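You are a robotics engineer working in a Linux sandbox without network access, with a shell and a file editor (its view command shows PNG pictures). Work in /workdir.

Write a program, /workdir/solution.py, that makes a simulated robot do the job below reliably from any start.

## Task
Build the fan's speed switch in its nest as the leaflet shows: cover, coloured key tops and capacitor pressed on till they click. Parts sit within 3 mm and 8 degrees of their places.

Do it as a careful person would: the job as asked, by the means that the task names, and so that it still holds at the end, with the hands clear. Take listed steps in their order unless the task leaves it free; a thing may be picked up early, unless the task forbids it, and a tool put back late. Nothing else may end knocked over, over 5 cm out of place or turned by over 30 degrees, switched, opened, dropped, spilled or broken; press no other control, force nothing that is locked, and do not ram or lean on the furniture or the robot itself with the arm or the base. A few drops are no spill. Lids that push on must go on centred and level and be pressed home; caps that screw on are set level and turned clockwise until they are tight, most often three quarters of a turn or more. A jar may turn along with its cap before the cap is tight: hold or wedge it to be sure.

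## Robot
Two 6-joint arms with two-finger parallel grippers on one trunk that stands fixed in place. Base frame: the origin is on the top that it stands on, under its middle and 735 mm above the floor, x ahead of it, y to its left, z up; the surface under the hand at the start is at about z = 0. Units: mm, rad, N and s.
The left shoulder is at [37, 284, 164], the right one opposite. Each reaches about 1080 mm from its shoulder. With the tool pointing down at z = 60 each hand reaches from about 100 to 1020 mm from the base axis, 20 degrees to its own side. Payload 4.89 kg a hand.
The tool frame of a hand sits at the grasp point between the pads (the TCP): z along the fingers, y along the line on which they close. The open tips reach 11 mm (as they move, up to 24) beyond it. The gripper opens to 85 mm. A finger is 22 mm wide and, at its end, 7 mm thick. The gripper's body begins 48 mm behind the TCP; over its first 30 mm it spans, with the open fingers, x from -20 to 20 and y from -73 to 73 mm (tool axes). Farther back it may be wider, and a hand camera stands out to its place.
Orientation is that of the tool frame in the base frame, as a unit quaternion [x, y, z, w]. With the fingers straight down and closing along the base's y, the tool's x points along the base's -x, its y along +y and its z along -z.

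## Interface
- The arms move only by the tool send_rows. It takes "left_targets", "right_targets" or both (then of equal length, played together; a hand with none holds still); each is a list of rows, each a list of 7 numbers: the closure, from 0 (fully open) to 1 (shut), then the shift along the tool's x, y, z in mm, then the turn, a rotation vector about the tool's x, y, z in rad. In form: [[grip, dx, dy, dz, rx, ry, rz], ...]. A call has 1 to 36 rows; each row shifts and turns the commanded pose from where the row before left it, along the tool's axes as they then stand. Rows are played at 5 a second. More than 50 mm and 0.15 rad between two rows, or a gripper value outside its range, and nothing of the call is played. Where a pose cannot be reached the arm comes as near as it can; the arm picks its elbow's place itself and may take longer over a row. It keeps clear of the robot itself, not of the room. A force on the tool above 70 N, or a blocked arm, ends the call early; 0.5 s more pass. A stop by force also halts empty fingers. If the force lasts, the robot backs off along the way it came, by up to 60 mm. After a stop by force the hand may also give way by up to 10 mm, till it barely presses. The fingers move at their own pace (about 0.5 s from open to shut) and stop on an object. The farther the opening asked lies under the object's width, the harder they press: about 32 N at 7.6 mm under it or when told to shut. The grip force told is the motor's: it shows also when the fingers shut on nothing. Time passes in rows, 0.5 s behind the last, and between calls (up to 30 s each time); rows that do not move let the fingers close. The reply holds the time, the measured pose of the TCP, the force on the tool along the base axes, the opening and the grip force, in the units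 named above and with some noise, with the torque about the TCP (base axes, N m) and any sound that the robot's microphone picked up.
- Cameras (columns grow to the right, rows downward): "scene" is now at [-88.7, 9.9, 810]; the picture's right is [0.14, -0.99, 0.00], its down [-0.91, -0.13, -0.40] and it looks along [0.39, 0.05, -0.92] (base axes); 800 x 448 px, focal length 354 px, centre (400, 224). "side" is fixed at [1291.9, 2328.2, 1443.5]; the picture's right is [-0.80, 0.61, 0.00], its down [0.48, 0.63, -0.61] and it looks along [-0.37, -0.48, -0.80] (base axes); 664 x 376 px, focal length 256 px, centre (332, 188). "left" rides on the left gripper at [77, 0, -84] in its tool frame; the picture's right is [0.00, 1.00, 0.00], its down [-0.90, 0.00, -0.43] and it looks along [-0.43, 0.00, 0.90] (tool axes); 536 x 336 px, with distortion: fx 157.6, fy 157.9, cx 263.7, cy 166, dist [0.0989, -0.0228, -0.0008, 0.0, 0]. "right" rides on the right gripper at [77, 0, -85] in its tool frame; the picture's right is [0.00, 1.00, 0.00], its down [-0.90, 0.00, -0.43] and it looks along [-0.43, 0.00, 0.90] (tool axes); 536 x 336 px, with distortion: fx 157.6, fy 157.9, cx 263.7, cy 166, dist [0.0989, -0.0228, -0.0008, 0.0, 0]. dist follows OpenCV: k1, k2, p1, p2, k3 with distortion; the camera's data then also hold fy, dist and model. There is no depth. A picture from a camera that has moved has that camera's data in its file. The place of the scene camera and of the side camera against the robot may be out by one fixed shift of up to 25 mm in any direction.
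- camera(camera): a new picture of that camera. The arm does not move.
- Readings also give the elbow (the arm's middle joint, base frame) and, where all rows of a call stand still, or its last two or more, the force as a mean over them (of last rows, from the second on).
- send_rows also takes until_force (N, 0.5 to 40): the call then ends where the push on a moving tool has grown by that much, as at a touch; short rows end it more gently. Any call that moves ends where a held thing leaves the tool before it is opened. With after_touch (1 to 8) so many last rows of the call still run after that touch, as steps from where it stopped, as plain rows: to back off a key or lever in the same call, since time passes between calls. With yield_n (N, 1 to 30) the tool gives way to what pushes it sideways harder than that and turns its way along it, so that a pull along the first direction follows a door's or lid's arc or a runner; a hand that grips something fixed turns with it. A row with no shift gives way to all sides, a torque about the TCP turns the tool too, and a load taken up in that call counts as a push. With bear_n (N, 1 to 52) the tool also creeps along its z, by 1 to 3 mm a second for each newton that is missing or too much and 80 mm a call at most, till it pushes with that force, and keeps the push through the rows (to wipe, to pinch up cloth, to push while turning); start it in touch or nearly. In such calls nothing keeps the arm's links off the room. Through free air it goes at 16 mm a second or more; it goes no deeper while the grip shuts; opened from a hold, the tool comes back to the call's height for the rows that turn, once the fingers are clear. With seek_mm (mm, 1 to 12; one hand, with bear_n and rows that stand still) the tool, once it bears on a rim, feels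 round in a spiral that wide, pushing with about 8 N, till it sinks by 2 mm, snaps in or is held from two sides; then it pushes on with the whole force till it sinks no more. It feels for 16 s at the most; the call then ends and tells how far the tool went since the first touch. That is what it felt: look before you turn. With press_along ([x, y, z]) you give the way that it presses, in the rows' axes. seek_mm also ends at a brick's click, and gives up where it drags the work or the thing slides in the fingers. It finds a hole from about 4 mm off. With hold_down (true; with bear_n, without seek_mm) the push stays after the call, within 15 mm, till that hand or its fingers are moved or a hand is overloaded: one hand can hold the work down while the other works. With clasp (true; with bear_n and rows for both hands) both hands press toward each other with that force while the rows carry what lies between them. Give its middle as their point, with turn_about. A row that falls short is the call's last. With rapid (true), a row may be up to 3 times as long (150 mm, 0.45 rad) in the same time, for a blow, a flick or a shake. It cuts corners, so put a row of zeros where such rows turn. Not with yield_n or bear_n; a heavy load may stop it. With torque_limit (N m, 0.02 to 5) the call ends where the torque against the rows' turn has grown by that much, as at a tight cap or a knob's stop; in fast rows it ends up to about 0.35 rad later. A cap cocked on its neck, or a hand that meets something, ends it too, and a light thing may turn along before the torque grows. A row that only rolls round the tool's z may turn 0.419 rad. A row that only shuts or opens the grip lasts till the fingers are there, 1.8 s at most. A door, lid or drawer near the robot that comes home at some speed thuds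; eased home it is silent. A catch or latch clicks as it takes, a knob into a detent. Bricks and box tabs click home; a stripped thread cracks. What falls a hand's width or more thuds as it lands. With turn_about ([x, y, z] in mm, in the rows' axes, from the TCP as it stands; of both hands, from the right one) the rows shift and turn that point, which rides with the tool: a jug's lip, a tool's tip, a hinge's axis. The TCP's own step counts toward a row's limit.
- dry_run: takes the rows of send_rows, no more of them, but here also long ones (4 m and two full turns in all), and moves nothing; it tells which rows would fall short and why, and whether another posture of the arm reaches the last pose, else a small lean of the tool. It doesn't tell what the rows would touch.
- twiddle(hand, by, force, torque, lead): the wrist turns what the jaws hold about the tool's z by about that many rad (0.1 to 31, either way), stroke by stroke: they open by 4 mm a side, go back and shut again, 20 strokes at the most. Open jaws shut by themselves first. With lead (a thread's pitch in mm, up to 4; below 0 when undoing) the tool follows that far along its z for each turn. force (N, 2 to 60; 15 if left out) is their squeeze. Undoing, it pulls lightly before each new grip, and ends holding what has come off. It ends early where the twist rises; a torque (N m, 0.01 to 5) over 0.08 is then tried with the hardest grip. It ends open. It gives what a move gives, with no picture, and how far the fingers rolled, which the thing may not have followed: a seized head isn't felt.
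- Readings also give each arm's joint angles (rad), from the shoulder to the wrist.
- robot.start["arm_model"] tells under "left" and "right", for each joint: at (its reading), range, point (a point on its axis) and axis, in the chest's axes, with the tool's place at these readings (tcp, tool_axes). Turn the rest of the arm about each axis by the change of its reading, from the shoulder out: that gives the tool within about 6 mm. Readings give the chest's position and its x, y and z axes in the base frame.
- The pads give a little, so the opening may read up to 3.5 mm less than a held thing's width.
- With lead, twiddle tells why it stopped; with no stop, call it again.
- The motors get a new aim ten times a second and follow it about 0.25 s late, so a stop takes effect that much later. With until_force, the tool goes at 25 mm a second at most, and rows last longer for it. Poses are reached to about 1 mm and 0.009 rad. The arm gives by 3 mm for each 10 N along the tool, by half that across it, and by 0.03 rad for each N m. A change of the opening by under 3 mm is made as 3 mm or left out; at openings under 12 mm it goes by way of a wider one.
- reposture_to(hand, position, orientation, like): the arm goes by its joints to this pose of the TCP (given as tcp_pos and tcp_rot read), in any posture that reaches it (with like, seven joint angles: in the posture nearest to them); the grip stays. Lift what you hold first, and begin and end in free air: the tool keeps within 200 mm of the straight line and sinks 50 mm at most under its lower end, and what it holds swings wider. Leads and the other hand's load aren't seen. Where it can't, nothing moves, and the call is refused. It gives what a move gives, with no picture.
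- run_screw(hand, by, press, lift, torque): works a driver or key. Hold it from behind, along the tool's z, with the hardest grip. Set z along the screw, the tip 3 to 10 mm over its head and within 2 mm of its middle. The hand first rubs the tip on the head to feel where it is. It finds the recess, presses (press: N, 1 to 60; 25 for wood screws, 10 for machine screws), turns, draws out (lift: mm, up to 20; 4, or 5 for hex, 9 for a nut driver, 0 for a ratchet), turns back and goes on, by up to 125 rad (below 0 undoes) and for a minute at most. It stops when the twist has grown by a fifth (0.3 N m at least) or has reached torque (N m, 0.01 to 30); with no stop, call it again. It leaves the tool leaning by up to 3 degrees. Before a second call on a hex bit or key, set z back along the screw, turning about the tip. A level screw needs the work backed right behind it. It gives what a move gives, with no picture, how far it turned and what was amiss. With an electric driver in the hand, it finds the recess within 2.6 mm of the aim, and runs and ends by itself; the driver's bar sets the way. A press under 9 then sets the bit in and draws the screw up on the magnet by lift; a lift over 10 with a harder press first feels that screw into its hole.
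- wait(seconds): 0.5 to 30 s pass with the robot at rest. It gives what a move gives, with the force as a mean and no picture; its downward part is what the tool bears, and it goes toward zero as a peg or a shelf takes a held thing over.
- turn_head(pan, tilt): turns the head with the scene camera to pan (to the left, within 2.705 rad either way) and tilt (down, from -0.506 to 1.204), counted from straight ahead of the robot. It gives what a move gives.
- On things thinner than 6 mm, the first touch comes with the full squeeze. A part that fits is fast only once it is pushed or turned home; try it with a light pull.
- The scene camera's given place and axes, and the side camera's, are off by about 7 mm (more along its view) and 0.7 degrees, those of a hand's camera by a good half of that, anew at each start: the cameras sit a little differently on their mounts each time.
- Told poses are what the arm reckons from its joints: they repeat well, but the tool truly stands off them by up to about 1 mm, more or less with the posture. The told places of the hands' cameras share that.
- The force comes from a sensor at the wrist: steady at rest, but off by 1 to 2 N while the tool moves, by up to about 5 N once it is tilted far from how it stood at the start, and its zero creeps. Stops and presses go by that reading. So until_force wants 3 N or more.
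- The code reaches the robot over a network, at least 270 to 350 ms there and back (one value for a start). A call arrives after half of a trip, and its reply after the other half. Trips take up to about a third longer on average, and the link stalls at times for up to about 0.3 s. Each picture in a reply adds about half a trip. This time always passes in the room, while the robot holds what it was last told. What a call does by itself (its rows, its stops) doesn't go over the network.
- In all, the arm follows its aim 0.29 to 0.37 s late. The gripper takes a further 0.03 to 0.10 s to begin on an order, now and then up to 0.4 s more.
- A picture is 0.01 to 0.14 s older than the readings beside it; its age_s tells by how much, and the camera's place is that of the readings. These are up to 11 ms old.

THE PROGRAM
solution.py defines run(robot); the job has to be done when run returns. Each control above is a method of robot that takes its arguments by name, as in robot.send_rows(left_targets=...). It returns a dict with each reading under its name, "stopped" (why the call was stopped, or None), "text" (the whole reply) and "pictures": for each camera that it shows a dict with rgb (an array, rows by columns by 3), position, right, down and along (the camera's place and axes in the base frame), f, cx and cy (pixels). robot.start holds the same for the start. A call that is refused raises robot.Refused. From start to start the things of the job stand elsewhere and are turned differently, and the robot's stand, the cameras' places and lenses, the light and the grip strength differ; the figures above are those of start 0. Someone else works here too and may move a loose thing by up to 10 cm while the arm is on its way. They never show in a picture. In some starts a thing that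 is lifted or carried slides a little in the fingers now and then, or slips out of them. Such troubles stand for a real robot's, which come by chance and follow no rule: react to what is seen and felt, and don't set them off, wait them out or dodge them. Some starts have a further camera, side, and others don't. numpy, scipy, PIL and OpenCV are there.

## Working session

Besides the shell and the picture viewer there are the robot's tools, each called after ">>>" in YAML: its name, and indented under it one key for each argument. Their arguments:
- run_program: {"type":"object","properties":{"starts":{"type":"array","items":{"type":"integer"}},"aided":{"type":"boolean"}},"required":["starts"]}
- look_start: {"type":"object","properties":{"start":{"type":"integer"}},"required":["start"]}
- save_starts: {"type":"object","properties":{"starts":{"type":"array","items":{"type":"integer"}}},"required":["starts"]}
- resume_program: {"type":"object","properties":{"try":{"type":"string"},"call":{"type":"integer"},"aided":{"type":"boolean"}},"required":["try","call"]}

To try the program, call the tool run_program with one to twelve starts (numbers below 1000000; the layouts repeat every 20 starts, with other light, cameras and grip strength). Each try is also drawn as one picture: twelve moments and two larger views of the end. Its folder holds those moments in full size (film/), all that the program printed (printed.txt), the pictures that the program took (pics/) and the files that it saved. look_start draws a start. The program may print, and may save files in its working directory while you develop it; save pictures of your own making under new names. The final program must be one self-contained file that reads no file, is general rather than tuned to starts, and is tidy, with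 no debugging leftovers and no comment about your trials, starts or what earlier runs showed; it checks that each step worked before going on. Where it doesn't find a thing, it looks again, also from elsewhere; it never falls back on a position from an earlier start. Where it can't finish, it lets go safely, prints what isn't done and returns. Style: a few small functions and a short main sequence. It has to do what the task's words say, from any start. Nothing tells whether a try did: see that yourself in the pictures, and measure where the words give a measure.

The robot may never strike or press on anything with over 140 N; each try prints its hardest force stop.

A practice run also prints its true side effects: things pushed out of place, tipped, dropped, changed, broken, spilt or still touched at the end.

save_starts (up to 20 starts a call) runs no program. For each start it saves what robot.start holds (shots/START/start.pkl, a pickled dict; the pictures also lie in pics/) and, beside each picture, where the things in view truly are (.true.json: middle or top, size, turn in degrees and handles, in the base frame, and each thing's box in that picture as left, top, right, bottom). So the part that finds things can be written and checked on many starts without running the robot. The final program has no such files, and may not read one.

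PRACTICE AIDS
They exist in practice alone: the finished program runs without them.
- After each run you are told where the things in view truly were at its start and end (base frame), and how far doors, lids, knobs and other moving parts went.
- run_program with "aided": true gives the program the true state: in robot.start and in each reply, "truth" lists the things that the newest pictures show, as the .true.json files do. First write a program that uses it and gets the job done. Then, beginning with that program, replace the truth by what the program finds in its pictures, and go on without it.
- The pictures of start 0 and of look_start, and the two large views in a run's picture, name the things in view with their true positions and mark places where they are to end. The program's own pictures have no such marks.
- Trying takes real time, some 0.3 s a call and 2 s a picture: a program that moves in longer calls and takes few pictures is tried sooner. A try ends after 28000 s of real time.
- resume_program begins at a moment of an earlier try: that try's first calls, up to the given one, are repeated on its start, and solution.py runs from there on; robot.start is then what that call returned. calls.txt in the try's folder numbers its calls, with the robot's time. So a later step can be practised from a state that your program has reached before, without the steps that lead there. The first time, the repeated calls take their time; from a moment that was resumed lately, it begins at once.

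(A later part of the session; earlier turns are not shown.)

>>> run_program:
  starts: [400,402,403,404,405,406,408,410,413,415,417,419]

```text
start 400: the program ran to its end; ended at 1010 s after 590 calls; force stops 0; side effects: none; picture: runs/034_start400/film.png
truly, at the start (base frame, mm): latch bar middle [380.0, 190.0, 19.0], turned -90.0 degrees; contact strip middle [325.0, 190.0, 19.0], turned -90.0 degrees; key plunger middle [250.0, -172.0, 29.0], turned 89.0 degrees; key plunger middle [192.0, -260.0, 29.0], turned 62.0 degrees; key plunger middle [133.0, -248.0, 17.0], turned 116.0 degrees; key plunger middle [198.0, -384.0, 29.0], turned 132.0 degrees; red key top middle [459.0, -2.0, 19.0], turned -1.0 degrees; white key top middle [374.0, -89.0, 19.0], turned 12.0 degrees; yellow key top middle [402.0, -308.0, 19.0], turned -100.0 degrees; green key top middle [461.0, -220.0, 19.0], turned -9.0 degrees; switch cover middle [341.0, -296.0, 25.0], turned 78.0 degrees; run capacitor middle [392.0, 305.0, 20.0], turned 9.0 degrees; speed switch leaflet middle [586.0, -13.0, 133.0], turned -89.0 degrees; speed switch board middle [310.0, 0.0, 11.0], turned -90.0 degrees; switch housing middle [310.0, -20.0, 29.0], turned -90.0 degrees
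truly, at the end (base frame, mm): latch bar middle [325.0, 0.0, 24.0], turned -90.0 degrees; contact strip middle [296.0, -1.0, 24.0], turned -90.0 degrees; key plunger middle [310.0, -37.0, 48.0], turned -171.0 degrees; red key top middle [310.0, 35.0, 64.0], turned -71.0 degrees; white key top middle [310.0, 12.0, 64.0], turned 13.0 degrees; yellow key top middle [311.0, -12.0, 64.0], turned -100.0 degrees; green key top middle [310.0, -37.0, 64.0], turned -85.0 degrees; switch cover middle [310.0, -1.0, 35.0], turned -90.0 degrees; run capacitor middle [310.0, -83.0, 37.0], turned -90.0 degrees

start 402: the program ran to its end; ended at 1173 s after 776 calls; force stops 0; side effects: none; picture: runs/034_start402/film.png
truly, at the start (base frame, mm): latch bar middle [380.0, 190.0, 19.0], turned -90.0 degrees; contact strip middle [325.0, 190.0, 19.0], turned -90.0 degrees; key plunger middle [204.0, -249.0, 29.0], turned 4.0 degrees; key plunger middle [249.0, -243.0, 29.0], turned -168.0 degrees; key plunger middle [129.0, -165.0, 17.0], turned 94.0 degrees; key plunger middle [161.0, -322.0, 29.0], turned -38.0 degrees; red key top middle [451.0, -22.0, 19.0], turned -164.0 degrees; white key top middle [373.0, -100.0, 19.0], turned -52.0 degrees; yellow key top middle [294.0, -268.0, 19.0], turned 113.0 degrees; green key top middle [306.0, -390.0, 19.0], turned 63.0 degrees; switch cover middle [346.0, -255.0, 25.0], turned -91.0 degrees; run capacitor middle [408.0, 320.0, 20.0], turned -127.0 degrees; speed switch leaflet middle [582.0, 0.0, 133.0], turned -90.0 degrees; switch housing middle [310.0, -20.0, 29.0], turned -90.0 degrees
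truly, at the end (base frame, mm): latch bar middle [324.0, -1.0, 24.0], turned -90.0 degrees; contact strip middle [295.0, 0.0, 24.0], turned -90.0 degrees; key plunger middle [310.0, -13.0, 48.0], turned 15.0 degrees; key plunger middle [310.0, 11.0, 48.0], turned -168.0 degrees; key plunger middle [309.0, 35.0, 48.0], turned 94.0 degrees; key plunger middle [310.0, -37.0, 48.0], turned -11.0 degrees; red key top middle [309.0, 35.0, 64.0], turned -163.0 degrees; white key top middle [310.0, 11.0, 64.0], turned -53.0 degrees; yellow key top middle [310.0, -13.0, 64.0], turned 124.0 degrees; green key top middle [310.0, -37.0, 64.0], turned 64.0 degrees; switch cover middle [310.0, -1.0, 35.0], turned -90.0 degrees; run capacitor middle [310.0, -83.0, 37.0], turned -90.0 degrees

start 403: the program ran to its end; ended at 879 s after 533 calls; force stops 0; side effects: none; picture: runs/034_start403/film.png
truly, at the start (base frame, mm): latch bar middle [380.0, 190.0, 19.0], turned -90.0 degrees; contact strip middle [325.0, 190.0, 19.0], turned -90.0 degrees; key spring middle [173.0, 355.0, 24.0], turned -171.0 degrees; key plunger middle [240.0, -126.0, 29.0], turned 6.0 degrees; key plunger middle [131.0, -179.0, 17.0], turned 72.0 degrees; key spring middle [184.0, 230.0, 24.0], turned -77.0 degrees; key plunger middle [186.0, -171.0, 29.0], turned 167.0 degrees; key plunger middle [223.0, -357.0, 29.0], turned -173.0 degrees; red key top middle [404.0, -51.0, 19.0], turned -139.0 degrees; white key top middle [451.0, -33.0, 19.0], turned -55.0 degrees; yellow key top middle [341.0, -377.0, 19.0], turned 134.0 degrees; green key top middle [316.0, -261.0, 19.0], turned 150.0 degrees; switch cover middle [385.0, -220.0, 25.0], turned -90.0 degrees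; run capacitor middle [324.0, 392.0, 20.0], turned -36.0 degrees; speed switch leaflet middle [582.0, 0.0, 133.0], turned -90.0 degrees; speed switch board middle [310.0, 0.0, 11.0], turned -90.0 degrees
truly, at the end (base frame, mm): key plunger middle [309.0, -37.0, 48.0], turned -117.0 degrees; red key top middle [310.0, 36.0, 64.0], turned -135.0 degrees; white key top middle [310.0, 12.0, 64.0], turned -55.0 degrees; yellow key top middle [310.0, -13.0, 64.0], turned 133.0 degrees; green key top middle [309.0, -37.0, 64.0], turned 151.0 degrees; switch cover middle [310.0, 0.0, 35.0], turned -90.0 degrees; run capacitor middle [310.0, -83.0, 37.0], turned -90.0 degrees

start 404: the program ran to its end; ended at 979 s after 575 calls; force stops 0; side effects: none; picture: runs/034_start404/film.png
truly, at the start (base frame, mm): latch bar middle [430.0, 190.0, 19.0], turned -90.0 degrees; contact strip middle [375.0, 190.0, 19.0], turned -90.0 degrees; key plunger middle [308.0, -284.0, 29.0], turned -154.0 degrees; key spring middle [306.0, 161.0, 24.0], turned 162.0 degrees; key plunger middle [164.0, -347.0, 7.0], turned -94.0 degrees; red key top middle [387.0, -198.0, 19.0], turned 34.0 degrees; white key top middle [488.0, -89.0, 19.0], turned 74.0 degrees; yellow key top middle [352.0, -238.0, 19.0], turned -176.0 degrees; green key top middle [375.0, -350.0, 19.0], turned -54.0 degrees; switch cover middle [473.0, -254.0, 25.0], turned -178.0 degrees; run capacitor middle [348.0, 408.0, 20.0], turned 92.0 degrees; speed switch leaflet middle [632.0, 0.0, 133.0], turned -90.0 degrees; switch housing middle [360.0, -20.0, 29.0], turned -90.0 degrees; speed switch board middle [360.0, 0.0, 11.0], turned -90.0 degrees
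truly, at the end (base frame, mm): key plunger middle [359.0, -36.0, 48.0], turned -176.0 degrees; red key top middle [360.0, 36.0, 64.0], turned 31.0 degrees; white key top middle [360.0, 11.0, 64.0], turned 74.0 degrees; yellow key top middle [360.0, -12.0, 64.0], turned -177.0 degrees; green key top middle [359.0, -36.0, 64.0], turned -54.0 degrees; switch cover middle [360.0, -1.0, 35.0], turned -90.0 degrees; run capacitor middle [360.0, -83.0, 37.0], turned -90.0 degrees

start 405: the program ran to its end; ended at 1005 s after 581 calls; force stops 0; side effects: none; picture: runs/034_start405/film.png
truly, at the start (base frame, mm): latch bar middle [380.0, 190.0, 19.0], turned -90.0 degrees; contact strip middle [325.0, 190.0, 19.0], turned -90.0 degrees; key plunger middle [136.0, -235.0, 17.0], turned -42.0 degrees; key plunger middle [191.0, -232.0, 29.0], turned -132.0 degrees; key plunger middle [178.0, -142.0, 29.0], turned -70.0 degrees; key plunger middle [225.0, -338.0, 29.0], turned -74.0 degrees; red key top middle [462.0, 64.0, 19.0], turned 76.0 degrees; white key top middle [409.0, -146.0, 19.0], turned -107.0 degrees; yellow key top middle [296.0, -396.0, 19.0], turned -139.0 degrees; green key top middle [283.0, -324.0, 19.0], turned -104.0 degrees; switch cover middle [372.0, -274.0, 25.0], turned -56.0 degrees; run capacitor middle [298.0, 295.0, 20.0], turned -49.0 degrees; speed switch leaflet middle [584.0, 107.0, 133.0], turned -91.0 degrees; speed switch board middle [310.0, 0.0, 11.0], turned -90.0 degrees; switch housing middle [310.0, -20.0, 29.0], turned -90.0 degrees
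truly, at the end (base frame, mm): key plunger middle [310.0, -13.0, 48.0], turned -47.0 degrees; key plunger middle [310.0, 11.0, 48.0], turned -132.0 degrees; key plunger middle [310.0, 36.0, 48.0], turned -69.0 degrees; key plunger middle [310.0, -36.0, 48.0], turned -35.0 degrees; red key top middle [310.0, 36.0, 64.0], turned 164.0 degrees; white key top middle [310.0, 11.0, 64.0], turned -106.0 degrees; yellow key top middle [310.0, -13.0, 64.0], turned -100.0 degrees; green key top middle [310.0, -36.0, 64.0], turned -104.0 degrees; switch cover middle [310.0, 0.0, 35.0], turned -90.0 degrees; run capacitor middle [310.0, -82.0, 37.0], turned -90.0 degrees; speed switch leaflet middle [584.0, 107.0, 133.0], turned -91.0 degrees

start 406: the program ran to its end; ended at 963 s after 574 calls; force stops 0; side effects: none; picture: runs/034_start406/film.png
truly, at the start (base frame, mm): latch bar middle [380.0, 140.0, 19.0], turned -90.0 degrees; contact strip middle [325.0, 140.0, 19.0], turned -90.0 degrees; key plunger middle [232.0, -368.0, 29.0], turned 125.0 degrees; key plunger middle [141.0, -191.0, 17.0], turned -167.0 degrees; key plunger middle [171.0, -376.0, 29.0], turned -173.0 degrees; red key top middle [396.0, -175.0, 19.0], turned 159.0 degrees; white key top middle [417.0, -6.0, 19.0], turned 141.0 degrees; yellow key top middle [327.0, -424.0, 19.0], turned -91.0 degrees; green key top middle [291.0, -436.0, 19.0], turned -50.0 degrees; switch cover middle [385.0, -340.0, 25.0], turned 110.0 degrees; run capacitor middle [400.0, 241.0, 20.0], turned -27.0 degrees; speed switch leaflet middle [582.0, -50.0, 133.0], turned -90.0 degrees; speed switch board middle [310.0, -50.0, 11.0], turned -90.0 degrees; switch housing middle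 [310.0, -70.0, 29.0], turned -90.0 degrees
truly, at the end (base frame, mm): key plunger middle [310.0, -63.0, 48.0], turned 176.0 degrees; key plunger middle [311.0, -38.0, 48.0], turned 82.0 degrees; key plunger middle [311.0, -15.0, 48.0], turned -167.0 degrees; key plunger middle [310.0, -86.0, 48.0], turned -164.0 degrees; red key top middle [311.0, -15.0, 64.0], turned 160.0 degrees; white key top middle [311.0, -38.0, 64.0], turned 144.0 degrees; yellow key top middle [310.0, -63.0, 64.0], turned -61.0 degrees; green key top middle [310.0, -86.0, 64.0], turned -2.0 degrees; switch cover middle [310.0, -51.0, 35.0], turned -90.0 degrees; run capacitor middle [310.0, -133.0, 36.0], turned -90.0 degrees; switch housing middle [310.0, -71.0, 29.0], turned -90.0 degrees; speed switch leaflet middle [582.0, -50.0, 133.0], turned -90.0 degrees

start 408: the program ran to its end; ended at 1005 s after 579 calls; force stops 0; side effects: none; picture: runs/034_start408/film.png
truly, at the start (base frame, mm): latch bar middle [430.0, 190.0, 19.0], turned -90.0 degrees; contact strip middle [375.0, 190.0, 19.0], turned -90.0 degrees; key plunger middle [308.0, -184.0, 29.0], turned -90.0 degrees; red key top middle [411.0, -165.0, 19.0], turned -23.0 degrees; white key top middle [487.0, -11.0, 19.0], turned 137.0 degrees; yellow key top middle [361.0, -244.0, 19.0], turned -135.0 degrees; green key top middle [502.0, -242.0, 19.0], turned 140.0 degrees; switch cover middle [487.0, -301.0, 25.0], turned 7.0 degrees; run capacitor middle [515.0, 272.0, 20.0], turned 12.0 degrees; speed switch leaflet middle [632.0, 0.0, 133.0], turned -90.0 degrees; switch housing middle [360.0, -20.0, 29.0], turned -90.0 degrees
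truly, at the end (base frame, mm): key plunger middle [360.0, 36.0, 48.0], turned -90.0 degrees; key plunger middle [361.0, -12.0, 48.0], turned 179.0 degrees; key plunger middle [360.0, 12.0, 48.0], turned 122.0 degrees; red key top middle [360.0, 36.0, 64.0], turned -23.0 degrees; white key top middle [360.0, 12.0, 64.0], turned 137.0 degrees; yellow key top middle [361.0, -12.0, 64.0], turned -130.0 degrees; green key top middle [360.0, -36.0, 64.0], turned -175.0 degrees; switch cover middle [360.0, 0.0, 35.0], turned -90.0 degrees; run capacitor middle [360.0, -82.0, 36.0], turned -90.0 degrees

start 410: the program ran to its end; ended at 954 s after 573 calls; force stops 0; side effects: none; picture: runs/034_start410/film.png
truly, at the start (base frame, mm): latch bar middle [430.0, 240.0, 19.0], turned -90.0 degrees; contact strip middle [375.0, 240.0, 19.0], turned -90.0 degrees; key plunger middle [184.0, -149.0, 17.0], turned 151.0 degrees; key plunger middle [170.0, -178.0, 7.0], turned 57.0 degrees; key plunger middle [265.0, -105.0, 29.0], turned -2.0 degrees; key plunger middle [218.0, -295.0, 29.0], turned 53.0 degrees; red key top middle [457.0, -44.0, 19.0], turned -146.0 degrees; white key top middle [385.0, -102.0, 19.0], turned 76.0 degrees; yellow key top middle [364.0, -254.0, 19.0], turned -61.0 degrees; green key top middle [370.0, -317.0, 19.0], turned -126.0 degrees; switch cover middle [450.0, -183.0, 25.0], turned 76.0 degrees; run capacitor middle [334.0, 350.0, 20.0], turned 151.0 degrees; speed switch leaflet middle [632.0, 50.0, 133.0], turned -90.0 degrees; switch housing middle [360.0, 30.0, 29.0], turned -90.0 degrees; speed switch board middle [360.0, 50.0, 11.0], turned -90.0 degrees
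truly, at the end (base frame, mm): key plunger middle [360.0, 61.0, 48.0], turned 151.0 degrees; key plunger middle [360.0, 85.0, 48.0], turned -1.0 degrees; key plunger middle [360.0, 14.0, 48.0], turned 90.0 degrees; red key top middle [360.0, 85.0, 64.0], turned -146.0 degrees; white key top middle [360.0, 61.0, 64.0], turned 76.0 degrees; yellow key top middle [360.0, 38.0, 64.0], turned -61.0 degrees; green key top middle [360.0, 14.0, 64.0], turned -125.0 degrees; switch cover middle [360.0, 49.0, 35.0], turned -90.0 degrees; run capacitor middle [360.0, -33.0, 37.0], turned -90.0 degrees; speed switch board middle [360.0, 50.0, 11.0], turned -90.0 degrees

start 413: the program ran to its end; ended at 539 s after 317 calls; force stops 0; side effects: none; picture: runs/034_start413/film.png
truly, at the start (base frame, mm): latch bar middle [430.0, 240.0, 19.0], turned -90.0 degrees; contact strip middle [375.0, 240.0, 19.0], turned -90.0 degrees; key plunger middle [232.0, -116.0, 29.0], turned 30.0 degrees; key plunger middle [252.0, -192.0, 29.0], turned -45.0 degrees; red key top middle [464.0, 39.0, 19.0], turned 173.0 degrees; white key top middle [458.0, 116.0, 19.0], turned 103.0 degrees; yellow key top middle [509.0, -196.0, 19.0], turned 67.0 degrees; green key top middle [474.0, -265.0, 19.0], turned 57.0 degrees; switch cover middle [410.0, -260.0, 25.0], turned -93.0 degrees; run capacitor middle [448.0, 361.0, 20.0], turned 180.0 degrees; speed switch leaflet middle [632.0, 50.0, 133.0], turned -90.0 degrees; speed switch board middle [360.0, 50.0, 11.0], turned -90.0 degrees; switch housing middle [360.0, 30.0, 29.0], turned -90.0 degrees
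truly, at the end (base frame, mm): latch bar middle [354.0, 27.0, 30.0], turned -12.0 degrees; contact strip middle [346.0, 49.0, 24.0], turned -90.0 degrees; key plunger middle [232.0, -116.0, 29.0], turned 30.0 degrees; key plunger middle [299.0, -300.0, 29.0], turned -38.0 degrees; key spring middle [285.0, -65.0, 24.0], turned 87.0 degrees; key plunger middle [252.0, -192.0, 29.0], turned -45.0 degrees; key plunger middle [222.0, -313.0, 29.0], turned 9.0 degrees; red key top middle [464.0, 39.0, 19.0], turned 173.0 degrees; white key top middle [458.0, 116.0, 19.0], turned 103.0 degrees; yellow key top middle [509.0, -196.0, 19.0], turned 67.0 degrees; green key top middle [474.0, -265.0, 19.0], turned 57.0 degrees; switch cover middle [410.0, -260.0, 25.0], turned -93.0 degrees; run capacitor middle [448.0, 361.0, 20.0], turned -178.0 degrees; speed switch board middle [360.0, 50.0, 11.0], turned -90.0 degrees
Stopped: the latch bar is nowhere to be seen. Not fitted: latch bar, spring, spring, spring, spring, plunger, plunger, plunger, plunger, cover, red key top, white key top, yellow key top, green key top, capacitor

start 415: the program ran to its end; ended at 975 s after 622 calls; force stops 0; side effects: none; picture: runs/034_start415/film.png
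truly, at the start (base frame, mm): latch bar middle [430.0, 140.0, 19.0], turned -90.0 degrees; contact strip middle [375.0, 140.0, 19.0], turned -90.0 degrees; key plunger middle [288.0, -168.0, 29.0], turned -76.0 degrees; key spring middle [189.0, 276.0, 12.0], turned -176.0 degrees; key plunger middle [174.0, -297.0, 7.0], turned 124.0 degrees; key plunger middle [208.0, -200.0, 29.0], turned -93.0 degrees; key spring middle [309.0, 260.0, 24.0], turned 117.0 degrees; key plunger middle [207.0, -329.0, 29.0], turned -19.0 degrees; red key top middle [473.0, -179.0, 19.0], turned -77.0 degrees; white key top middle [428.0, -260.0, 19.0], turned 140.0 degrees; yellow key top middle [425.0, -302.0, 19.0], turned -165.0 degrees; green key top middle [383.0, -316.0, 19.0], turned -126.0 degrees; switch cover middle [369.0, -442.0, 25.0], turned -151.0 degrees; run capacitor middle [381.0, 377.0, 17.0], turned 90.0 degrees; speed switch leaflet middle [632.0, -50.0, 133.0], turned -90.0 degrees; speed switch board middle [360.0, -50.0, 11.0], turned -90.0 degrees
truly, at the end (base frame, mm): key plunger middle [360.0, -15.0, 48.0], turned -77.0 degrees; key plunger middle [360.0, -39.0, 48.0], turned -93.0 degrees; red key top middle [360.0, -15.0, 64.0], turned -77.0 degrees; white key top middle [360.0, -39.0, 64.0], turned 139.0 degrees; yellow key top middle [359.0, -63.0, 64.0], turned -135.0 degrees; green key top middle [359.0, -87.0, 64.0], turned -126.0 degrees; switch cover middle [360.0, -51.0, 35.0], turned -90.0 degrees; run capacitor middle [360.0, -133.0, 36.0], turned -90.0 degrees; switch housing middle [360.0, -71.0, 29.0], turned -90.0 degrees; speed switch board middle [360.0, -50.0, 11.0], turned -90.0 degrees

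start 417: the program ran to its end; ended at 902 s after 539 calls; force stops 0; side effects: none; picture: runs/034_start417/film.png
truly, at the start (base frame, mm): latch bar middle [430.0, 240.0, 19.0], turned -90.0 degrees; contact strip middle [375.0, 240.0, 19.0], turned -90.0 degrees; key plunger middle [294.0, -317.0, 29.0], turned 109.0 degrees; key plunger middle [228.0, -286.0, 29.0], turned 57.0 degrees; red key top middle [489.0, -68.0, 19.0], turned 53.0 degrees; white key top middle [467.0, 9.0, 19.0], turned 95.0 degrees; yellow key top middle [438.0, -285.0, 19.0], turned 76.0 degrees; green key top middle [331.0, -340.0, 19.0], turned 177.0 degrees; switch cover middle [461.0, -192.0, 25.0], turned -176.0 degrees; run capacitor middle [317.0, 343.0, 20.0], turned 70.0 degrees; speed switch leaflet middle [632.0, 50.0, 133.0], turned -90.0 degrees; switch housing middle [360.0, 30.0, 29.0], turned -90.0 degrees; speed switch board middle [360.0, 50.0, 11.0], turned -90.0 degrees
truly, at the end (base frame, mm): key plunger middle [361.0, 86.0, 48.0], turned 54.0 degrees; key plunger middle [360.0, 61.0, 48.0], turned -24.0 degrees; key plunger middle [361.0, 14.0, 48.0], turned 109.0 degrees; key plunger middle [361.0, 38.0, 48.0], turned 95.0 degrees; red key top middle [361.0, 86.0, 64.0], turned 54.0 degrees; white key top middle [360.0, 61.0, 64.0], turned 95.0 degrees; yellow key top middle [361.0, 38.0, 64.0], turned 76.0 degrees; green key top middle [361.0, 14.0, 64.0], turned 177.0 degrees; switch cover middle [360.0, 50.0, 35.0], turned -90.0 degrees; run capacitor middle [361.0, -32.0, 36.0], turned -90.0 degrees; speed switch board middle [360.0, 50.0, 11.0], turned -90.0 degrees

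start 419: the program ran to its end; ended at 989 s after 566 calls; force stops 0; side effects: none; picture: runs/034_start419/film.png
truly, at the start (base frame, mm): latch bar middle [380.0, 190.0, 19.0], turned -90.0 degrees; contact strip middle [325.0, 190.0, 19.0], turned -90.0 degrees; key plunger middle [231.0, -319.0, 29.0], turned 85.0 degrees; key plunger middle [222.0, -99.0, 29.0], turned 66.0 degrees; key plunger middle [180.0, -244.0, 29.0], turned 3.0 degrees; key plunger middle [199.0, -278.0, 29.0], turned 2.0 degrees; red key top middle [389.0, -183.0, 19.0], turned 107.0 degrees; white key top middle [416.0, -94.0, 19.0], turned 70.0 degrees; yellow key top middle [338.0, -230.0, 19.0], turned -91.0 degrees; green key top middle [303.0, -393.0, 19.0], turned 10.0 degrees; switch cover middle [441.0, -229.0, 25.0], turned -94.0 degrees; run capacitor middle [271.0, 355.0, 20.0], turned 13.0 degrees; speed switch leaflet middle [587.0, -16.0, 133.0], turned -91.0 degrees; speed switch board middle [310.0, 0.0, 11.0], turned -90.0 degrees; switch housing middle [310.0, -20.0, 29.0], turned -90.0 degrees
truly, at the end (base frame, mm): key plunger middle [310.0, -35.0, 48.0], turned 125.0 degrees; red key top middle [310.0, 37.0, 64.0], turned 107.0 degrees; white key top middle [310.0, 13.0, 64.0], turned 71.0 degrees; yellow key top middle [310.0, -12.0, 64.0], turned -91.0 degrees; green key top middle [310.0, -35.0, 64.0], turned 9.0 degrees; switch cover middle [310.0, 0.0, 35.0], turned -90.0 degrees; run capacitor middle [310.0, -82.0, 37.0], turned -90.0 degrees
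```

```bash
cd /workdir; wc -c runs/034_*/printed.txt; cat runs/034_*/printed.txt; ls runs/034_start400 runs/034_start400/film | head -40
```

```text
  0 runs/034_start400/printed.txt
  0 runs/034_start402/printed.txt
  0 runs/034_start403/printed.txt
  0 runs/034_start404/printed.txt
  0 runs/034_start405/printed.txt
  0 runs/034_start406/printed.txt
  0 runs/034_start408/printed.txt
  0 runs/034_start410/printed.txt
213 runs/034_start413/printed.txt
  0 runs/034_start415/printed.txt
  0 runs/034_start417/printed.txt
  0 runs/034_start419/printed.txt
213 total
Stopped: the latch bar is nowhere to be seen. Not fitted: latch bar, spring, spring, spring, spring, plunger, plunger, plunger, plunger, cover, red key top, white key top, yellow key top, green key top, capacitor
runs/034_start400:
calls.txt
film
film.png
pics
printed.txt
solution.py

runs/034_start400/film:
00_0s.png
01_35s.png
02_64s.png
03_104s.png
04_177s.png
05_249s.png
06_316s.png
07_439s.png
08_603s.png
09_787s.png
10_873s.png
11_1010s.png
```

```bash
cd /workdir; ls runs | tail -15; ls runs/034_start413 runs/034_start413/film; cat runs/034_start413/printed.txt; wc -l runs/034_*/calls.txt
```

```text
033_start325
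033_start328
033_start331
034_start400
034_start402
034_start403
034_start404
034_start405
034_start406
034_start408
034_start410
034_start413
034_start415
034_start417
034_start419
runs/034_start413:
calls.txt
film
film.png
pics
printed.txt
solution.py

runs/034_start413/film:
00_0s.png
01_25s.png
02_48s.png
03_74s.png
04_103s.png
05_129s.png
06_186s.png
07_233s.png
08_290s.png
09_361s.png
10_436s.png
11_539s.png
Stopped: the latch bar is nowhere to be seen. Not fitted: latch bar, spring, spring, spring, spring, plunger, plunger, plunger, plunger, cover, red key top, white key top, yellow key top, green key top, capacitor
   590 runs/034_start400/calls.txt
   776 runs/034_start402/calls.txt
   533 runs/034_start403/calls.txt
   575 runs/034_start404/calls.txt
   581 runs/034_start405/calls.txt
   574 runs/034_start406/calls.txt
   579 runs/034_start408/calls.txt
   573 runs/034_start410/calls.txt
   317 runs/034_start413/calls.txt
   622 runs/034_start415/calls.txt
   539 runs/034_start417/calls.txt
   566 runs/034_start419/calls.txt
  6825 total
```

```bash
cd /workdir; cat solution.py | sed -n 1,420p
```

```text
"""Builds the fan's speed switch in its nest, guided by the two hand cameras and by touch.

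Lengths are in mm and angles in degrees. A tool pose is the point between the shut fingertips
with a yaw, a pitch and a roll; where these are 0 the fingers point down and close along y.
"""
from collections import defaultdict, namedtuple
from itertools import islice

import cv2
import numpy as np
from scipy.optimize import least_squares
from scipy.spatial import ConvexHull
from scipy.spatial.transform import Rotation

UP = np.array([0.0, 0.0, 1.0])
DOWNWARD = np.diag([-1.0, 1.0, -1.0])       # the axes of a tool that points down
TIP = 24.4              # the shut fingertips' reach beyond the TCP
BOARD_TOP = 12.0
SOCKET_HOLES = np.array([[-9.0, -82.0, 27.0], [9.0, -82.0, 27.0]])      # in the housing's frame
PEGS = (36, 12, -12, -36)                   # where the four keys stand along the housing's y

Pose = namedtuple("Pose", "tip yaw pitch roll", defaults=[0.0])


class Failed(Exception):
    """The job cannot go on."""


def turn(axis, angle):
    return Rotation.from_euler(axis, angle, degrees=True).as_matrix()


def heading(yaw):
    return turn("z", yaw)[:, 0]


def azimuth(vector):
    return np.degrees(np.arctan2(vector[1], vector[0]))


def wrap(angle):
    return (angle + 180) % 360 - 180


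def tool_axes(pose):
    return turn("z", pose.yaw) @ DOWNWARD @ turn("x", pose.roll) @ turn("y", pose.pitch)


def tcp_of(pose):
    return pose.tip - TIP * tool_axes(pose)[:, 2]


def at_height(pose, z):
    return pose._replace(tip=np.array([pose.tip[0], pose.tip[1], z]))


def drawn_back(pose, by):
    return pose._replace(tip=pose.tip - by * tool_axes(pose)[:, 2])


class Frame:
    """An upright frame: the housing's, with its origin on the table under the housing's middle."""

    def __init__(self, origin, yaw):
        self.origin, self.yaw = np.array(origin, float), yaw

    def world(self, points):
        return np.asarray(points, float) @ turn("z", self.yaw).T + self.origin

    def local(self, points):
        return (np.asarray(points, float) - self.origin) @ turn("z", self.yaw)


# ---------------------------------------------------------------- the arms

class Arm:
    """One arm with its gripper and camera. `pose` is what it was last told, `tip` where it is."""

    def __init__(self, robot, name):
        self.robot, self.name = robot, name
        self.side = 1 if name == "left" else -1
        self.base = np.array([60.0, 420.0 * self.side, 0.0])
        self.clicked = False
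        self.read(robot.start)
        self.pose = self.measured_pose()
        self.opening = self.gap
        self.mount = None       # the camera's place and tilt on the hand
        self.site = None        # the housing's frame as this arm sees it

    def read(self, reply):
        self.tcp = np.array(reply[self.name + "_tcp_pos"], float)
        self.axes = Rotation.from_quat(reply[self.name + "_tcp_rot"]).as_matrix()
        self.tip = self.tcp + TIP * self.axes[:, 2]
        self.force = np.array(reply[self.name + "_ft_force"], float)
        self.torque = np.array(reply[self.name + "_wrist_torque"], float)
        self.gap = reply[self.name + "_finger_gap"]
        self.clicked |= any(line.startswith("heard") and "snap" in line for line in reply.get("text", "").splitlines())

    def measured_pose(self, near_yaw=0.0):
        spin, roll, pitch = Rotation.from_matrix(DOWNWARD @ self.axes).as_euler("ZXY", degrees=True)
        return Pose(self.tip, near_yaw + wrap(-spin - near_yaw), pitch, roll)

    def rows(self, poses, opening, strides, swing=8.0, dwell=0):
        """Rows that lead from the commanded pose through the given ones, and so many more that stand still."""
        rows, last, closure = [], self.pose, max(1 - opening / 85, 0)
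        for goal, stride in zip(poses, np.broadcast_to(strides, len(poses))):
            start, shift = last, np.linalg.norm(tcp_of(goal) - tcp_of(last))
            angle = np.linalg.norm(np.subtract(goal[1:], last[1:]))
            count = int(np.ceil(max(shift / stride, angle / swing) - 1e-6))
            for share in np.linspace(0, 1, count + 1)[1:]:
                step = Pose(*(a + share * (b - a) for a, b in zip(start, goal)))
                back = tool_axes(last).T
                spin = Rotation.from_matrix(back @ tool_axes(step)).as_rotvec()
                rows.append([closure, *(back @ (tcp_of(step) - tcp_of(last))), *spin])
                last = step
        rows += [[closure] + [0] * 6] * max(dwell, not rows)
        return [[float(value) for value in row] for row in rows]

    def play(self, *poses, stride=40.0, dwell=0, **options):
        """Goes through the poses; False if the arm was stopped on the way."""
        rows = self.rows(poses, self.opening, stride, dwell=dwell)
        for first in range(0, len(rows), 36):
            reply = self.robot.send_rows(**{self.name + "_targets": rows[first:first + 36]}, **options)
            self.read(reply)
            if reply["stopped"]:
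                if poses[-1][1:] == self.pose[1:]:
                    self.pose = self.pose._replace(tip=self.tip)
                else:
                    self.pose = self.measured_pose((self.pose.yaw + poses[-1].yaw) / 2)
                return False
        self.pose = poses[-1]
        return True

    def move(self, *poses, **options):
        """The same in free air, where the readings show how far the arm's aim has crept."""
        arrived = self.play(*poses, **options)
        if np.linalg.norm(tool_axes(self.pose) - self.axes) > 0.06:
            self.pose, arrived = self.measured_pose(self.pose.yaw), False
        self.pose = self.pose._replace(tip=0.4 * self.pose.tip + 0.6 * self.tip)
        return arrived

    def facing(self, pose):
        """The same pose, with its yaw counted so that the wrist turns least from pointing away from the base."""
        outward = azimuth(pose.tip - self.base)
        return pose._replace(yaw=outward + wrap(pose.yaw - outward))

    def ascent(self, pose, z):
        """The poses from a pose up to a height. Close to its base the arm has to draw outward first."""
        offset = (pose.tip - self.base)[:2]
        out = pose._replace(tip=pose.tip + max(0, 126 - np.linalg.norm(offset)) * (heading(azimuth(offset)) + UP))
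        return [pose, out, at_height(out, max(z, out.tip[2]))]

    def may_reach(self, pose):
        """Whether fingertips, camera and wrist keep off the arm's base, and the forearm off the table."""
        points = pose.tip + np.array([[0, 0, 0], [88, 0, -110], [0, 0, -266]]) @ tool_axes(pose).T
        back = points[2] - pose.tip
        droop = np.arctan2(-back @ heading(azimuth(points[2] - self.base)), back[2])
        return ((np.linalg.norm((points - self.base)[:, :2], axis=1) > (88, 100, 225)).all()
                and (droop < 0.2 or points[2, 2] - 100 * np.sin(droop) > 125))

    def can_reach(self, *poses, opening=None):
        """Tries a way in a dry run, its last two legs in finer steps."""
        rows = self.rows(poses, opening or self.opening, [120.0] * (len(poses) - 2) + [14.0, 7.0], swing=30.0)
        try:
            text = self.robot.dry_run(**{self.name + "_targets": rows})["text"]
            return "every row is in reach" in text
        except self.robot.Refused:
            return False

    @property
    def holding(self):
        return self.opening == 0 and self.gap > 1

    def jaws(self, opening):
        self.opening = opening
        self.play(self.pose)

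    def rise(self, by):
        self.move(*self.ascent(self.pose, self.pose.tip[2] + by), stride=8)

    def touch(self, *poses, stride=1.0, force=3.0):
        """Creeps through the poses till the tool meets something; True if it does."""
        return not self.play(*poses, stride=stride, until_force=force)

    def look(self):
        view = View(self.robot.camera(camera=self.name)["pictures"][self.name], self.tcp, self.tip)
        if self.mount is None:
            self.mount = view.told_mount()
        return view.mounted(self.mount)


# ---------------------------------------------------------------- pictures

class View:
    """A hand camera's picture, with the log of its colours and the place it was taken from."""

    def __init__(self, picture, tcp, tip):
        self.picture, self.tcp, self.tip = picture, tcp, tip
        self.told_axes = Rotation.from_matrix(np.array([picture[key] for key in ("right", "down", "along")]).T).as_matrix()
        self.log = np.log(picture["rgb"].astype(np.float32) + 8)
        self.focal = np.array([picture["f"], picture.get("fy", picture["f"])])
        self.centre = np.array([picture["cx"], picture["cy"]])
        self.distortion = np.array(picture.get("dist", [0] * 5), float)

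    def told_mount(self):
        return np.r_[(self.picture["position"] - self.tcp) @ self.told_axes, 0, 0, 0]

    def mounted(self, mount):
        self.origin = self.tcp + self.told_axes @ mount[:3]
        self.axes = self.told_axes @ Rotation.from_rotvec(mount[3:], degrees=True).as_matrix()
        return self

    def pixel(self, points):
        seen = (points - self.origin) @ self.axes
        x, y = (np.clip(seen[..., i] / np.maximum(seen[..., 2], 1), -1.9, 1.9) for i in (0, 1))
        k1, k2, p1, p2, k3 = self.distortion
        r2 = np.minimum(x * x + y * y, 3.6)
        gain = 1 + r2 * (k1 + r2 * (k2 + r2 * k3))
        bent = np.stack([x * gain + 2 * p1 * x * y + p2 * (r2 + 2 * x * x),
                         y * gain + 2 * p2 * x * y + p1 * (r2 + 2 * y * y)], -1)
        return bent * self.focal + self.centre

    def floor(self, pixels, z):
        """Where the pixels' rays meet the level z, as x and y."""
        bent = (pixels - self.centre) / self.focal
        rays = cv2.undistortPoints(bent.reshape(-1, 1, 2), np.eye(3), self.distortion).reshape(bent.shape)
        rays = rays @ self.axes[:, :2].T + self.axes[:, 2]
        return self.origin[:2] + rays[..., :2] * (z - self.origin[2]) / np.minimum(rays[..., 2:], -1e-3)

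    def unhidden(self, pixels):
        """Which of the pixels lie in the picture and clear of the shut fingers."""
        u, v = np.moveaxis(pixels, -1, 0)
        height, width = self.log.shape[:2]
        tip_u, tip_v = self.pixel(self.tip)
        return (u > 1) & (u < width - 2) & (v > 1) & (v < tip_v - 13 + np.clip(1.2 * (abs(u - tip_u) - 16), 0, 30))

    def shows(self, points):
        return self.unhidden(self.pixel(points)).all()

    def sample(self, image, points):
        """The image's values where a two-dimensional array of points shows."""
        return cv2.remap(image, self.pixel(points).astype(np.float32), None, cv2.INTER_CUBIC)


def plane_grid(centre, yaw, size, step):
    """Points of a level rectangle; the first index runs along its x, the second along its y."""
    x, y = (np.arange(-round(side / 2 / step), round(side / 2 / step) + 1) * step for side in size)
    flat = np.stack(np.broadcast_arrays(x[:, None], y[None, :], 0.0), -1)
    return flat @ turn("z", yaw).T + centre


def peak(scores):
    """The place of an array's greatest value, to a fraction of an index."""
    best = np.array(np.unravel_index(scores.argmax(), scores.shape))
    place = best.astype(float)
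    for axis, step in enumerate(np.eye(scores.ndim, dtype=int)):
        if 0 < best[axis] < scores.shape[axis] - 1:
            low, top, high = (scores[tuple(best + k * step)] for k in (-1, 0, 1))
            place[axis] += 0.5 * (high - low) / max(2 * top - low - high, 1e-9)
    return place


# ---------------------------------------------------------------- finding the housing

def spot_housing(view, around):
    """The housing's rough frame in a picture and how well its top view matches."""
    x, y = np.moveaxis(plane_grid(np.zeros(3), 0, (100, 220), 2.0), -1, 0)[:2]
    sketch = np.zeros(x.shape, np.float32)
    sketch[(abs(x) < 38) & (abs(y) < 49) | (abs(x) < 19) & (y > -108) & (y < 68)] = -0.6
    sketch[(abs(x) < 25) & (abs(y) < 56) | (abs(x) < 19) & (y > -95) & (y < 0)] = -1.3
    sketch[(abs(x) < 18) & (abs(y + 82) < 9)] = 0.4
    best = (-1.0, None)
    for yaw in range(-180, 180, 4):
        grid = plane_grid(np.array([*around[:2], 24.0]), yaw, (420, 540), 2.0)
        match = cv2.matchTemplate(view.sample(view.log[..., 1], grid), sketch, cv2.TM_CCOEFF_NORMED)
        if match.max() > best[0]:
            row, column = np.unravel_index(match.argmax(), match.shape)
            best = (match.max(), Frame(grid[row + len(x) // 2, column + x.shape[1] // 2] * [1, 1, 0], yaw))
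    return best


def socket_holes(view, site, reach=9.0):
    """The pixels of the socket's two holes, or None where they do not show."""
    step = 0.25
    grid = plane_grid(site.world(SOCKET_HOLES.mean(0)), site.yaw, (40 + 2 * reach, 24 + 2 * reach), step)
    bright = view.sample(np.exp(view.log).mean(2), grid)
    dents = cv2.morphologyEx(bright, cv2.MORPH_BLACKHAT, cv2.getStructuringElement(cv2.MORPH_ELLIPSE, (33, 33)))
    dents = cv2.GaussianBlur(dents, (0, 0), 1.2 / step) / bright.max()
    ground = cv2.blur(bright, (41, 41)) / bright.max()
    half, slack, edge = round(9 / step), round(1.5 / step), round(11 / step)
    spread = cv2.dilate(dents * ground ** 2, np.ones((2 * slack + 1,) * 2))
    pairs = np.minimum(np.roll(spread, half, 0), np.roll(spread, -half, 0))[edge + half:-edge - half, edge:-edge]
    row, column = np.array(np.unravel_index(cv2.blur(pairs, (slack, slack)).argmax(), pairs.shape)) + [edge + half, edge]
    found = []
    for top in (row - half - 2 * slack, row + half - 2 * slack):
        window = dents[top:top + 4 * slack + 1, column - 2 * slack:column + 2 * slack + 1]
        along, across = peak(window) * step
        found.append(grid[top, column - 2 * slack] + turn("z", site.yaw) @ [along, across, 0])
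        if window.max() < 0.04:
            return None
    return view.pixel(np.array(found)) if abs(np.linalg.norm(found[1] - found[0]) - 18) < 1.5 else None


def calibrate(views, site, mount):
    """The camera's true mount and the socket's place at its known height, from the holes in several pictures."""
    def frame(guess):
        return Frame([*guess[6:8], site.origin[2]], guess[8])

    def misfit(guess):
        holes = frame(guess).world(SOCKET_HOLES)
        errors = [(view.mounted(guess[:6]).pixel(holes) - pixels).ravel() for view, pixels in seen]
        return np.concatenate(errors + [(guess[:6] - mount) * [0.02, 0.02, 0.02, 0.15, 0.15, 0.15]])

    best = np.r_[mount, site.origin[:2], site.yaw]
    for tolerance in (4, 1.5, 0.3):
        seen = [(view, socket_holes(view.mounted(best[:6]), frame(best))) for view in views]
        seen = [(view, holes) for view, holes in seen if holes is not None]
        best = least_squares(misfit, best, loss="cauchy", f_scale=tolerance).x
    agreeing = np.sum(abs(misfit(best)[:-6]).reshape(-1, 4).max(1) < 1)
    if agreeing < 0.7 * len(views):
        return None
    return best[:6], square_up([view.mounted(best[:6]) for view in views], frame(best))


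def square_up(views, site):
    """Turns the frame about the socket until the nest's long edges run along it."""
    yaws = site.yaw + np.arange(-3, 3.01, 0.25)
    grids = np.array([plane_grid(site.world([0, 0, 20]), yaw, (100, 80), 0.25) for yaw in yaws])
    votes = []
    for view in views:
        if view.shows(grids[:, ::100, ::80]):
            profiles = [view.sample(view.log[..., 1], grid).mean(1) for grid in grids]
            votes.append(yaws[0] + 0.25 * peak(np.sum(np.diff(profiles) ** 2, 1))[0])
    yaw = np.median(votes or [site.yaw])
    socket = SOCKET_HOLES.mean(0)
    return Frame(site.world(socket) - turn("z", yaw) @ socket, yaw)


# ---------------------------------------------------------------- the parts

def block(x, y, z):
    return np.array([[a, b, c] for a in x for b in y for c in z], float)


def drum(diameter, z, x=0.0, y=0.0):
    angles = np.radians(np.arange(0, 360, 22.5))
    return np.array([[x + diameter / 2 * np.cos(a), y + diameter / 2 * np.sin(a), c] for a in angles for c in z])


# A way to rest: tilted about one of the part's own axes, or perched so high on something else.
Rest = namedtuple("Rest", "tilt axis perch", defaults=["y", 0])
STANDING, LYING = Rest(0), Rest(90)

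# A kind of part, upright as in the switch and about its middle: its colour against the wood, its convex
# pieces, the marks that stand out from that colour, the ways in which it can rest, the turn that leaves it
# looking the same, its width and the fingertips' height where it is held, and how dark or light it may be.
Kind = namedtuple("Kind", "name tint pieces marks rests period width hold shade", defaults=[(-9, 9)])
GREY, BRASS, CYAN = (-0.17, 0.28), (0.05, -0.35), (-1.4, 0.4)
STRIP = [block((-1, 1), (y, y + 35), (-7, 7)) for y in (-52.5, -17.5, 17.5)]
STRIP_RESTS = (STANDING, LYING, Rest(7, "x"), Rest(0, perch=9))
KEY = [drum(19, (-6.5, 6.5))]

CONTACT = Kind("contact strip", BRASS, STRIP, [], STRIP_RESTS, 180, 2, 7)
LATCH = Kind("latch bar", GREY, STRIP, [(piece, 0.3) for piece in STRIP] + [(piece[1::2], 1.2) for piece in STRIP],
             STRIP_RESTS, 180, 2, 7)
SPRING = Kind("spring", GREY, [drum(10, (-12, 12))], [], (STANDING, LYING), 0, 10, 16)
PLUNGER = Kind("plunger", GREY, [drum(15.5, (-17, -3)), drum(10, (-3, 10)), drum(6, (10, 17))], [],
               (STANDING, Rest(102)), 0, 10, 17)
COVER = Kind("cover", CYAN,
             [block(x, y, z) for y in ((-56, 0), (0, 56))
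              for x, z in (((-25, 25), (10.5, 13.25)), ((-25, -22.5), (-13.25, 13)), ((22.5, 25), (-13.25, 13)))],
             [(block((17.8, 20.8), (-50, 50), (13.25,)), 0.1)] + [(drum(11.8, (13.25,), 0, y), 0.3) for y in PEGS],
             (STANDING, LYING, Rest(-90), Rest(180)), 360, 50, 12.5)
KEYS = [Kind(name + " key top", tint, KEY, [], (STANDING, LYING), 0, 19, 3, (0.05, 9) if tint == GREY else (-9, 9))
        for name, tint in (("red", (0.8, 0.15)), ("white", GREY), ("yellow", (0.03, -0.85)), ("green", (-0.75, -0.2)))]
CAPACITOR = Kind("capacitor", GREY, [block((-18, 18), (-8, 8), (-13, 13))],
                 [(drum(2.5, (-21, -13), x), -1.5) for x in (-9, 9)],
                 (Rest(90, "x"), LYING, Rest(180)), 180, 36, 12, (-9, -0.2))
KINDS = [CONTACT, LATCH, *[SPRING] * 4, *[PLUNGER] * 4, COVER, *KEYS, CAPACITOR]

# What stands fixed on the board, in the housing's frame.
HOUSING = [block((-38, 38), (-56, 56), (0, 22)), block((-19, 19), (-108, 68), (0, 22)),
           block((-25, 25), (-56, 56), (0, 46)), block((-18, 18), (-91, -73), (0, 27))]
HOLDERS = {CONTACT.name: (15, 190), LATCH.name: (70, 190)}
FIXTURES = ([block((x - 8, x + 8), (y + end - 6, y + end + 6), (0, 23))
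             for x, y in HOLDERS.values() for end in (-43.5, 43.5)]
            + [drum(7, (0, 22), -85, y) for y in (150, 200, 250, 300)] + [block((22, 58), (311, 329), (0, 23))])
BOARD = block((-160, 160), (-420, 420), (0, BOARD_TOP))
LABEL = block((-160, -130), (-55, 55), (BOARD_TOP,))
LEAFLET_FOOT = block((172, 215), (-240, 240), (0, 10))
LEAFLET = np.vstack([block((172, 380), (-340, 340), (10,)), block((350, 380), (-340, 340), (270,))])

ARM_BASES = [drum(165, (0, 120), 60, y) for y in (-420, 420)]       # in the robot's frame


class Thing:
    """A part where it lies: in one of its rests, turned by a yaw, with its middle at `centre`."""

    def __init__(self, kind, rest, yaw, xy, ground):
        self.kind, self.rest, self.yaw, self.ground = kind, rest, yaw, ground
        self.axes = turn("z", yaw) @ turn(rest.axis, rest.tilt)
        self.centre = np.array([*xy[:2], ground + rest.perch - (np.vstack(kind.pieces) @ self.axes[2]).min()])
        self.upright = abs(rest.tilt) < 20
        self.long = kind.pieces is STRIP or kind is COVER
        self.flat = kind.pieces is STRIP and rest == LYING
        self.likeness = 1.0     # how well the pictures bear it out

    def placed(self, points):
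        return points @ self.axes.T + self.centre

    def pieces(self):
        return [self.placed(piece) for piece in self.kind.pieces]

    def outline(self):
        return self.placed(np.vstack(self.kind.pieces + [mark for mark, _ in self.kind.marks]))


def ground_at(site, xy):
    x, y, _ = site.local([*xy[:2], 0])
    return site.origin[2] + (BOARD_TOP if abs(x) < 160 and abs(y) < 420 else 0.0)
```

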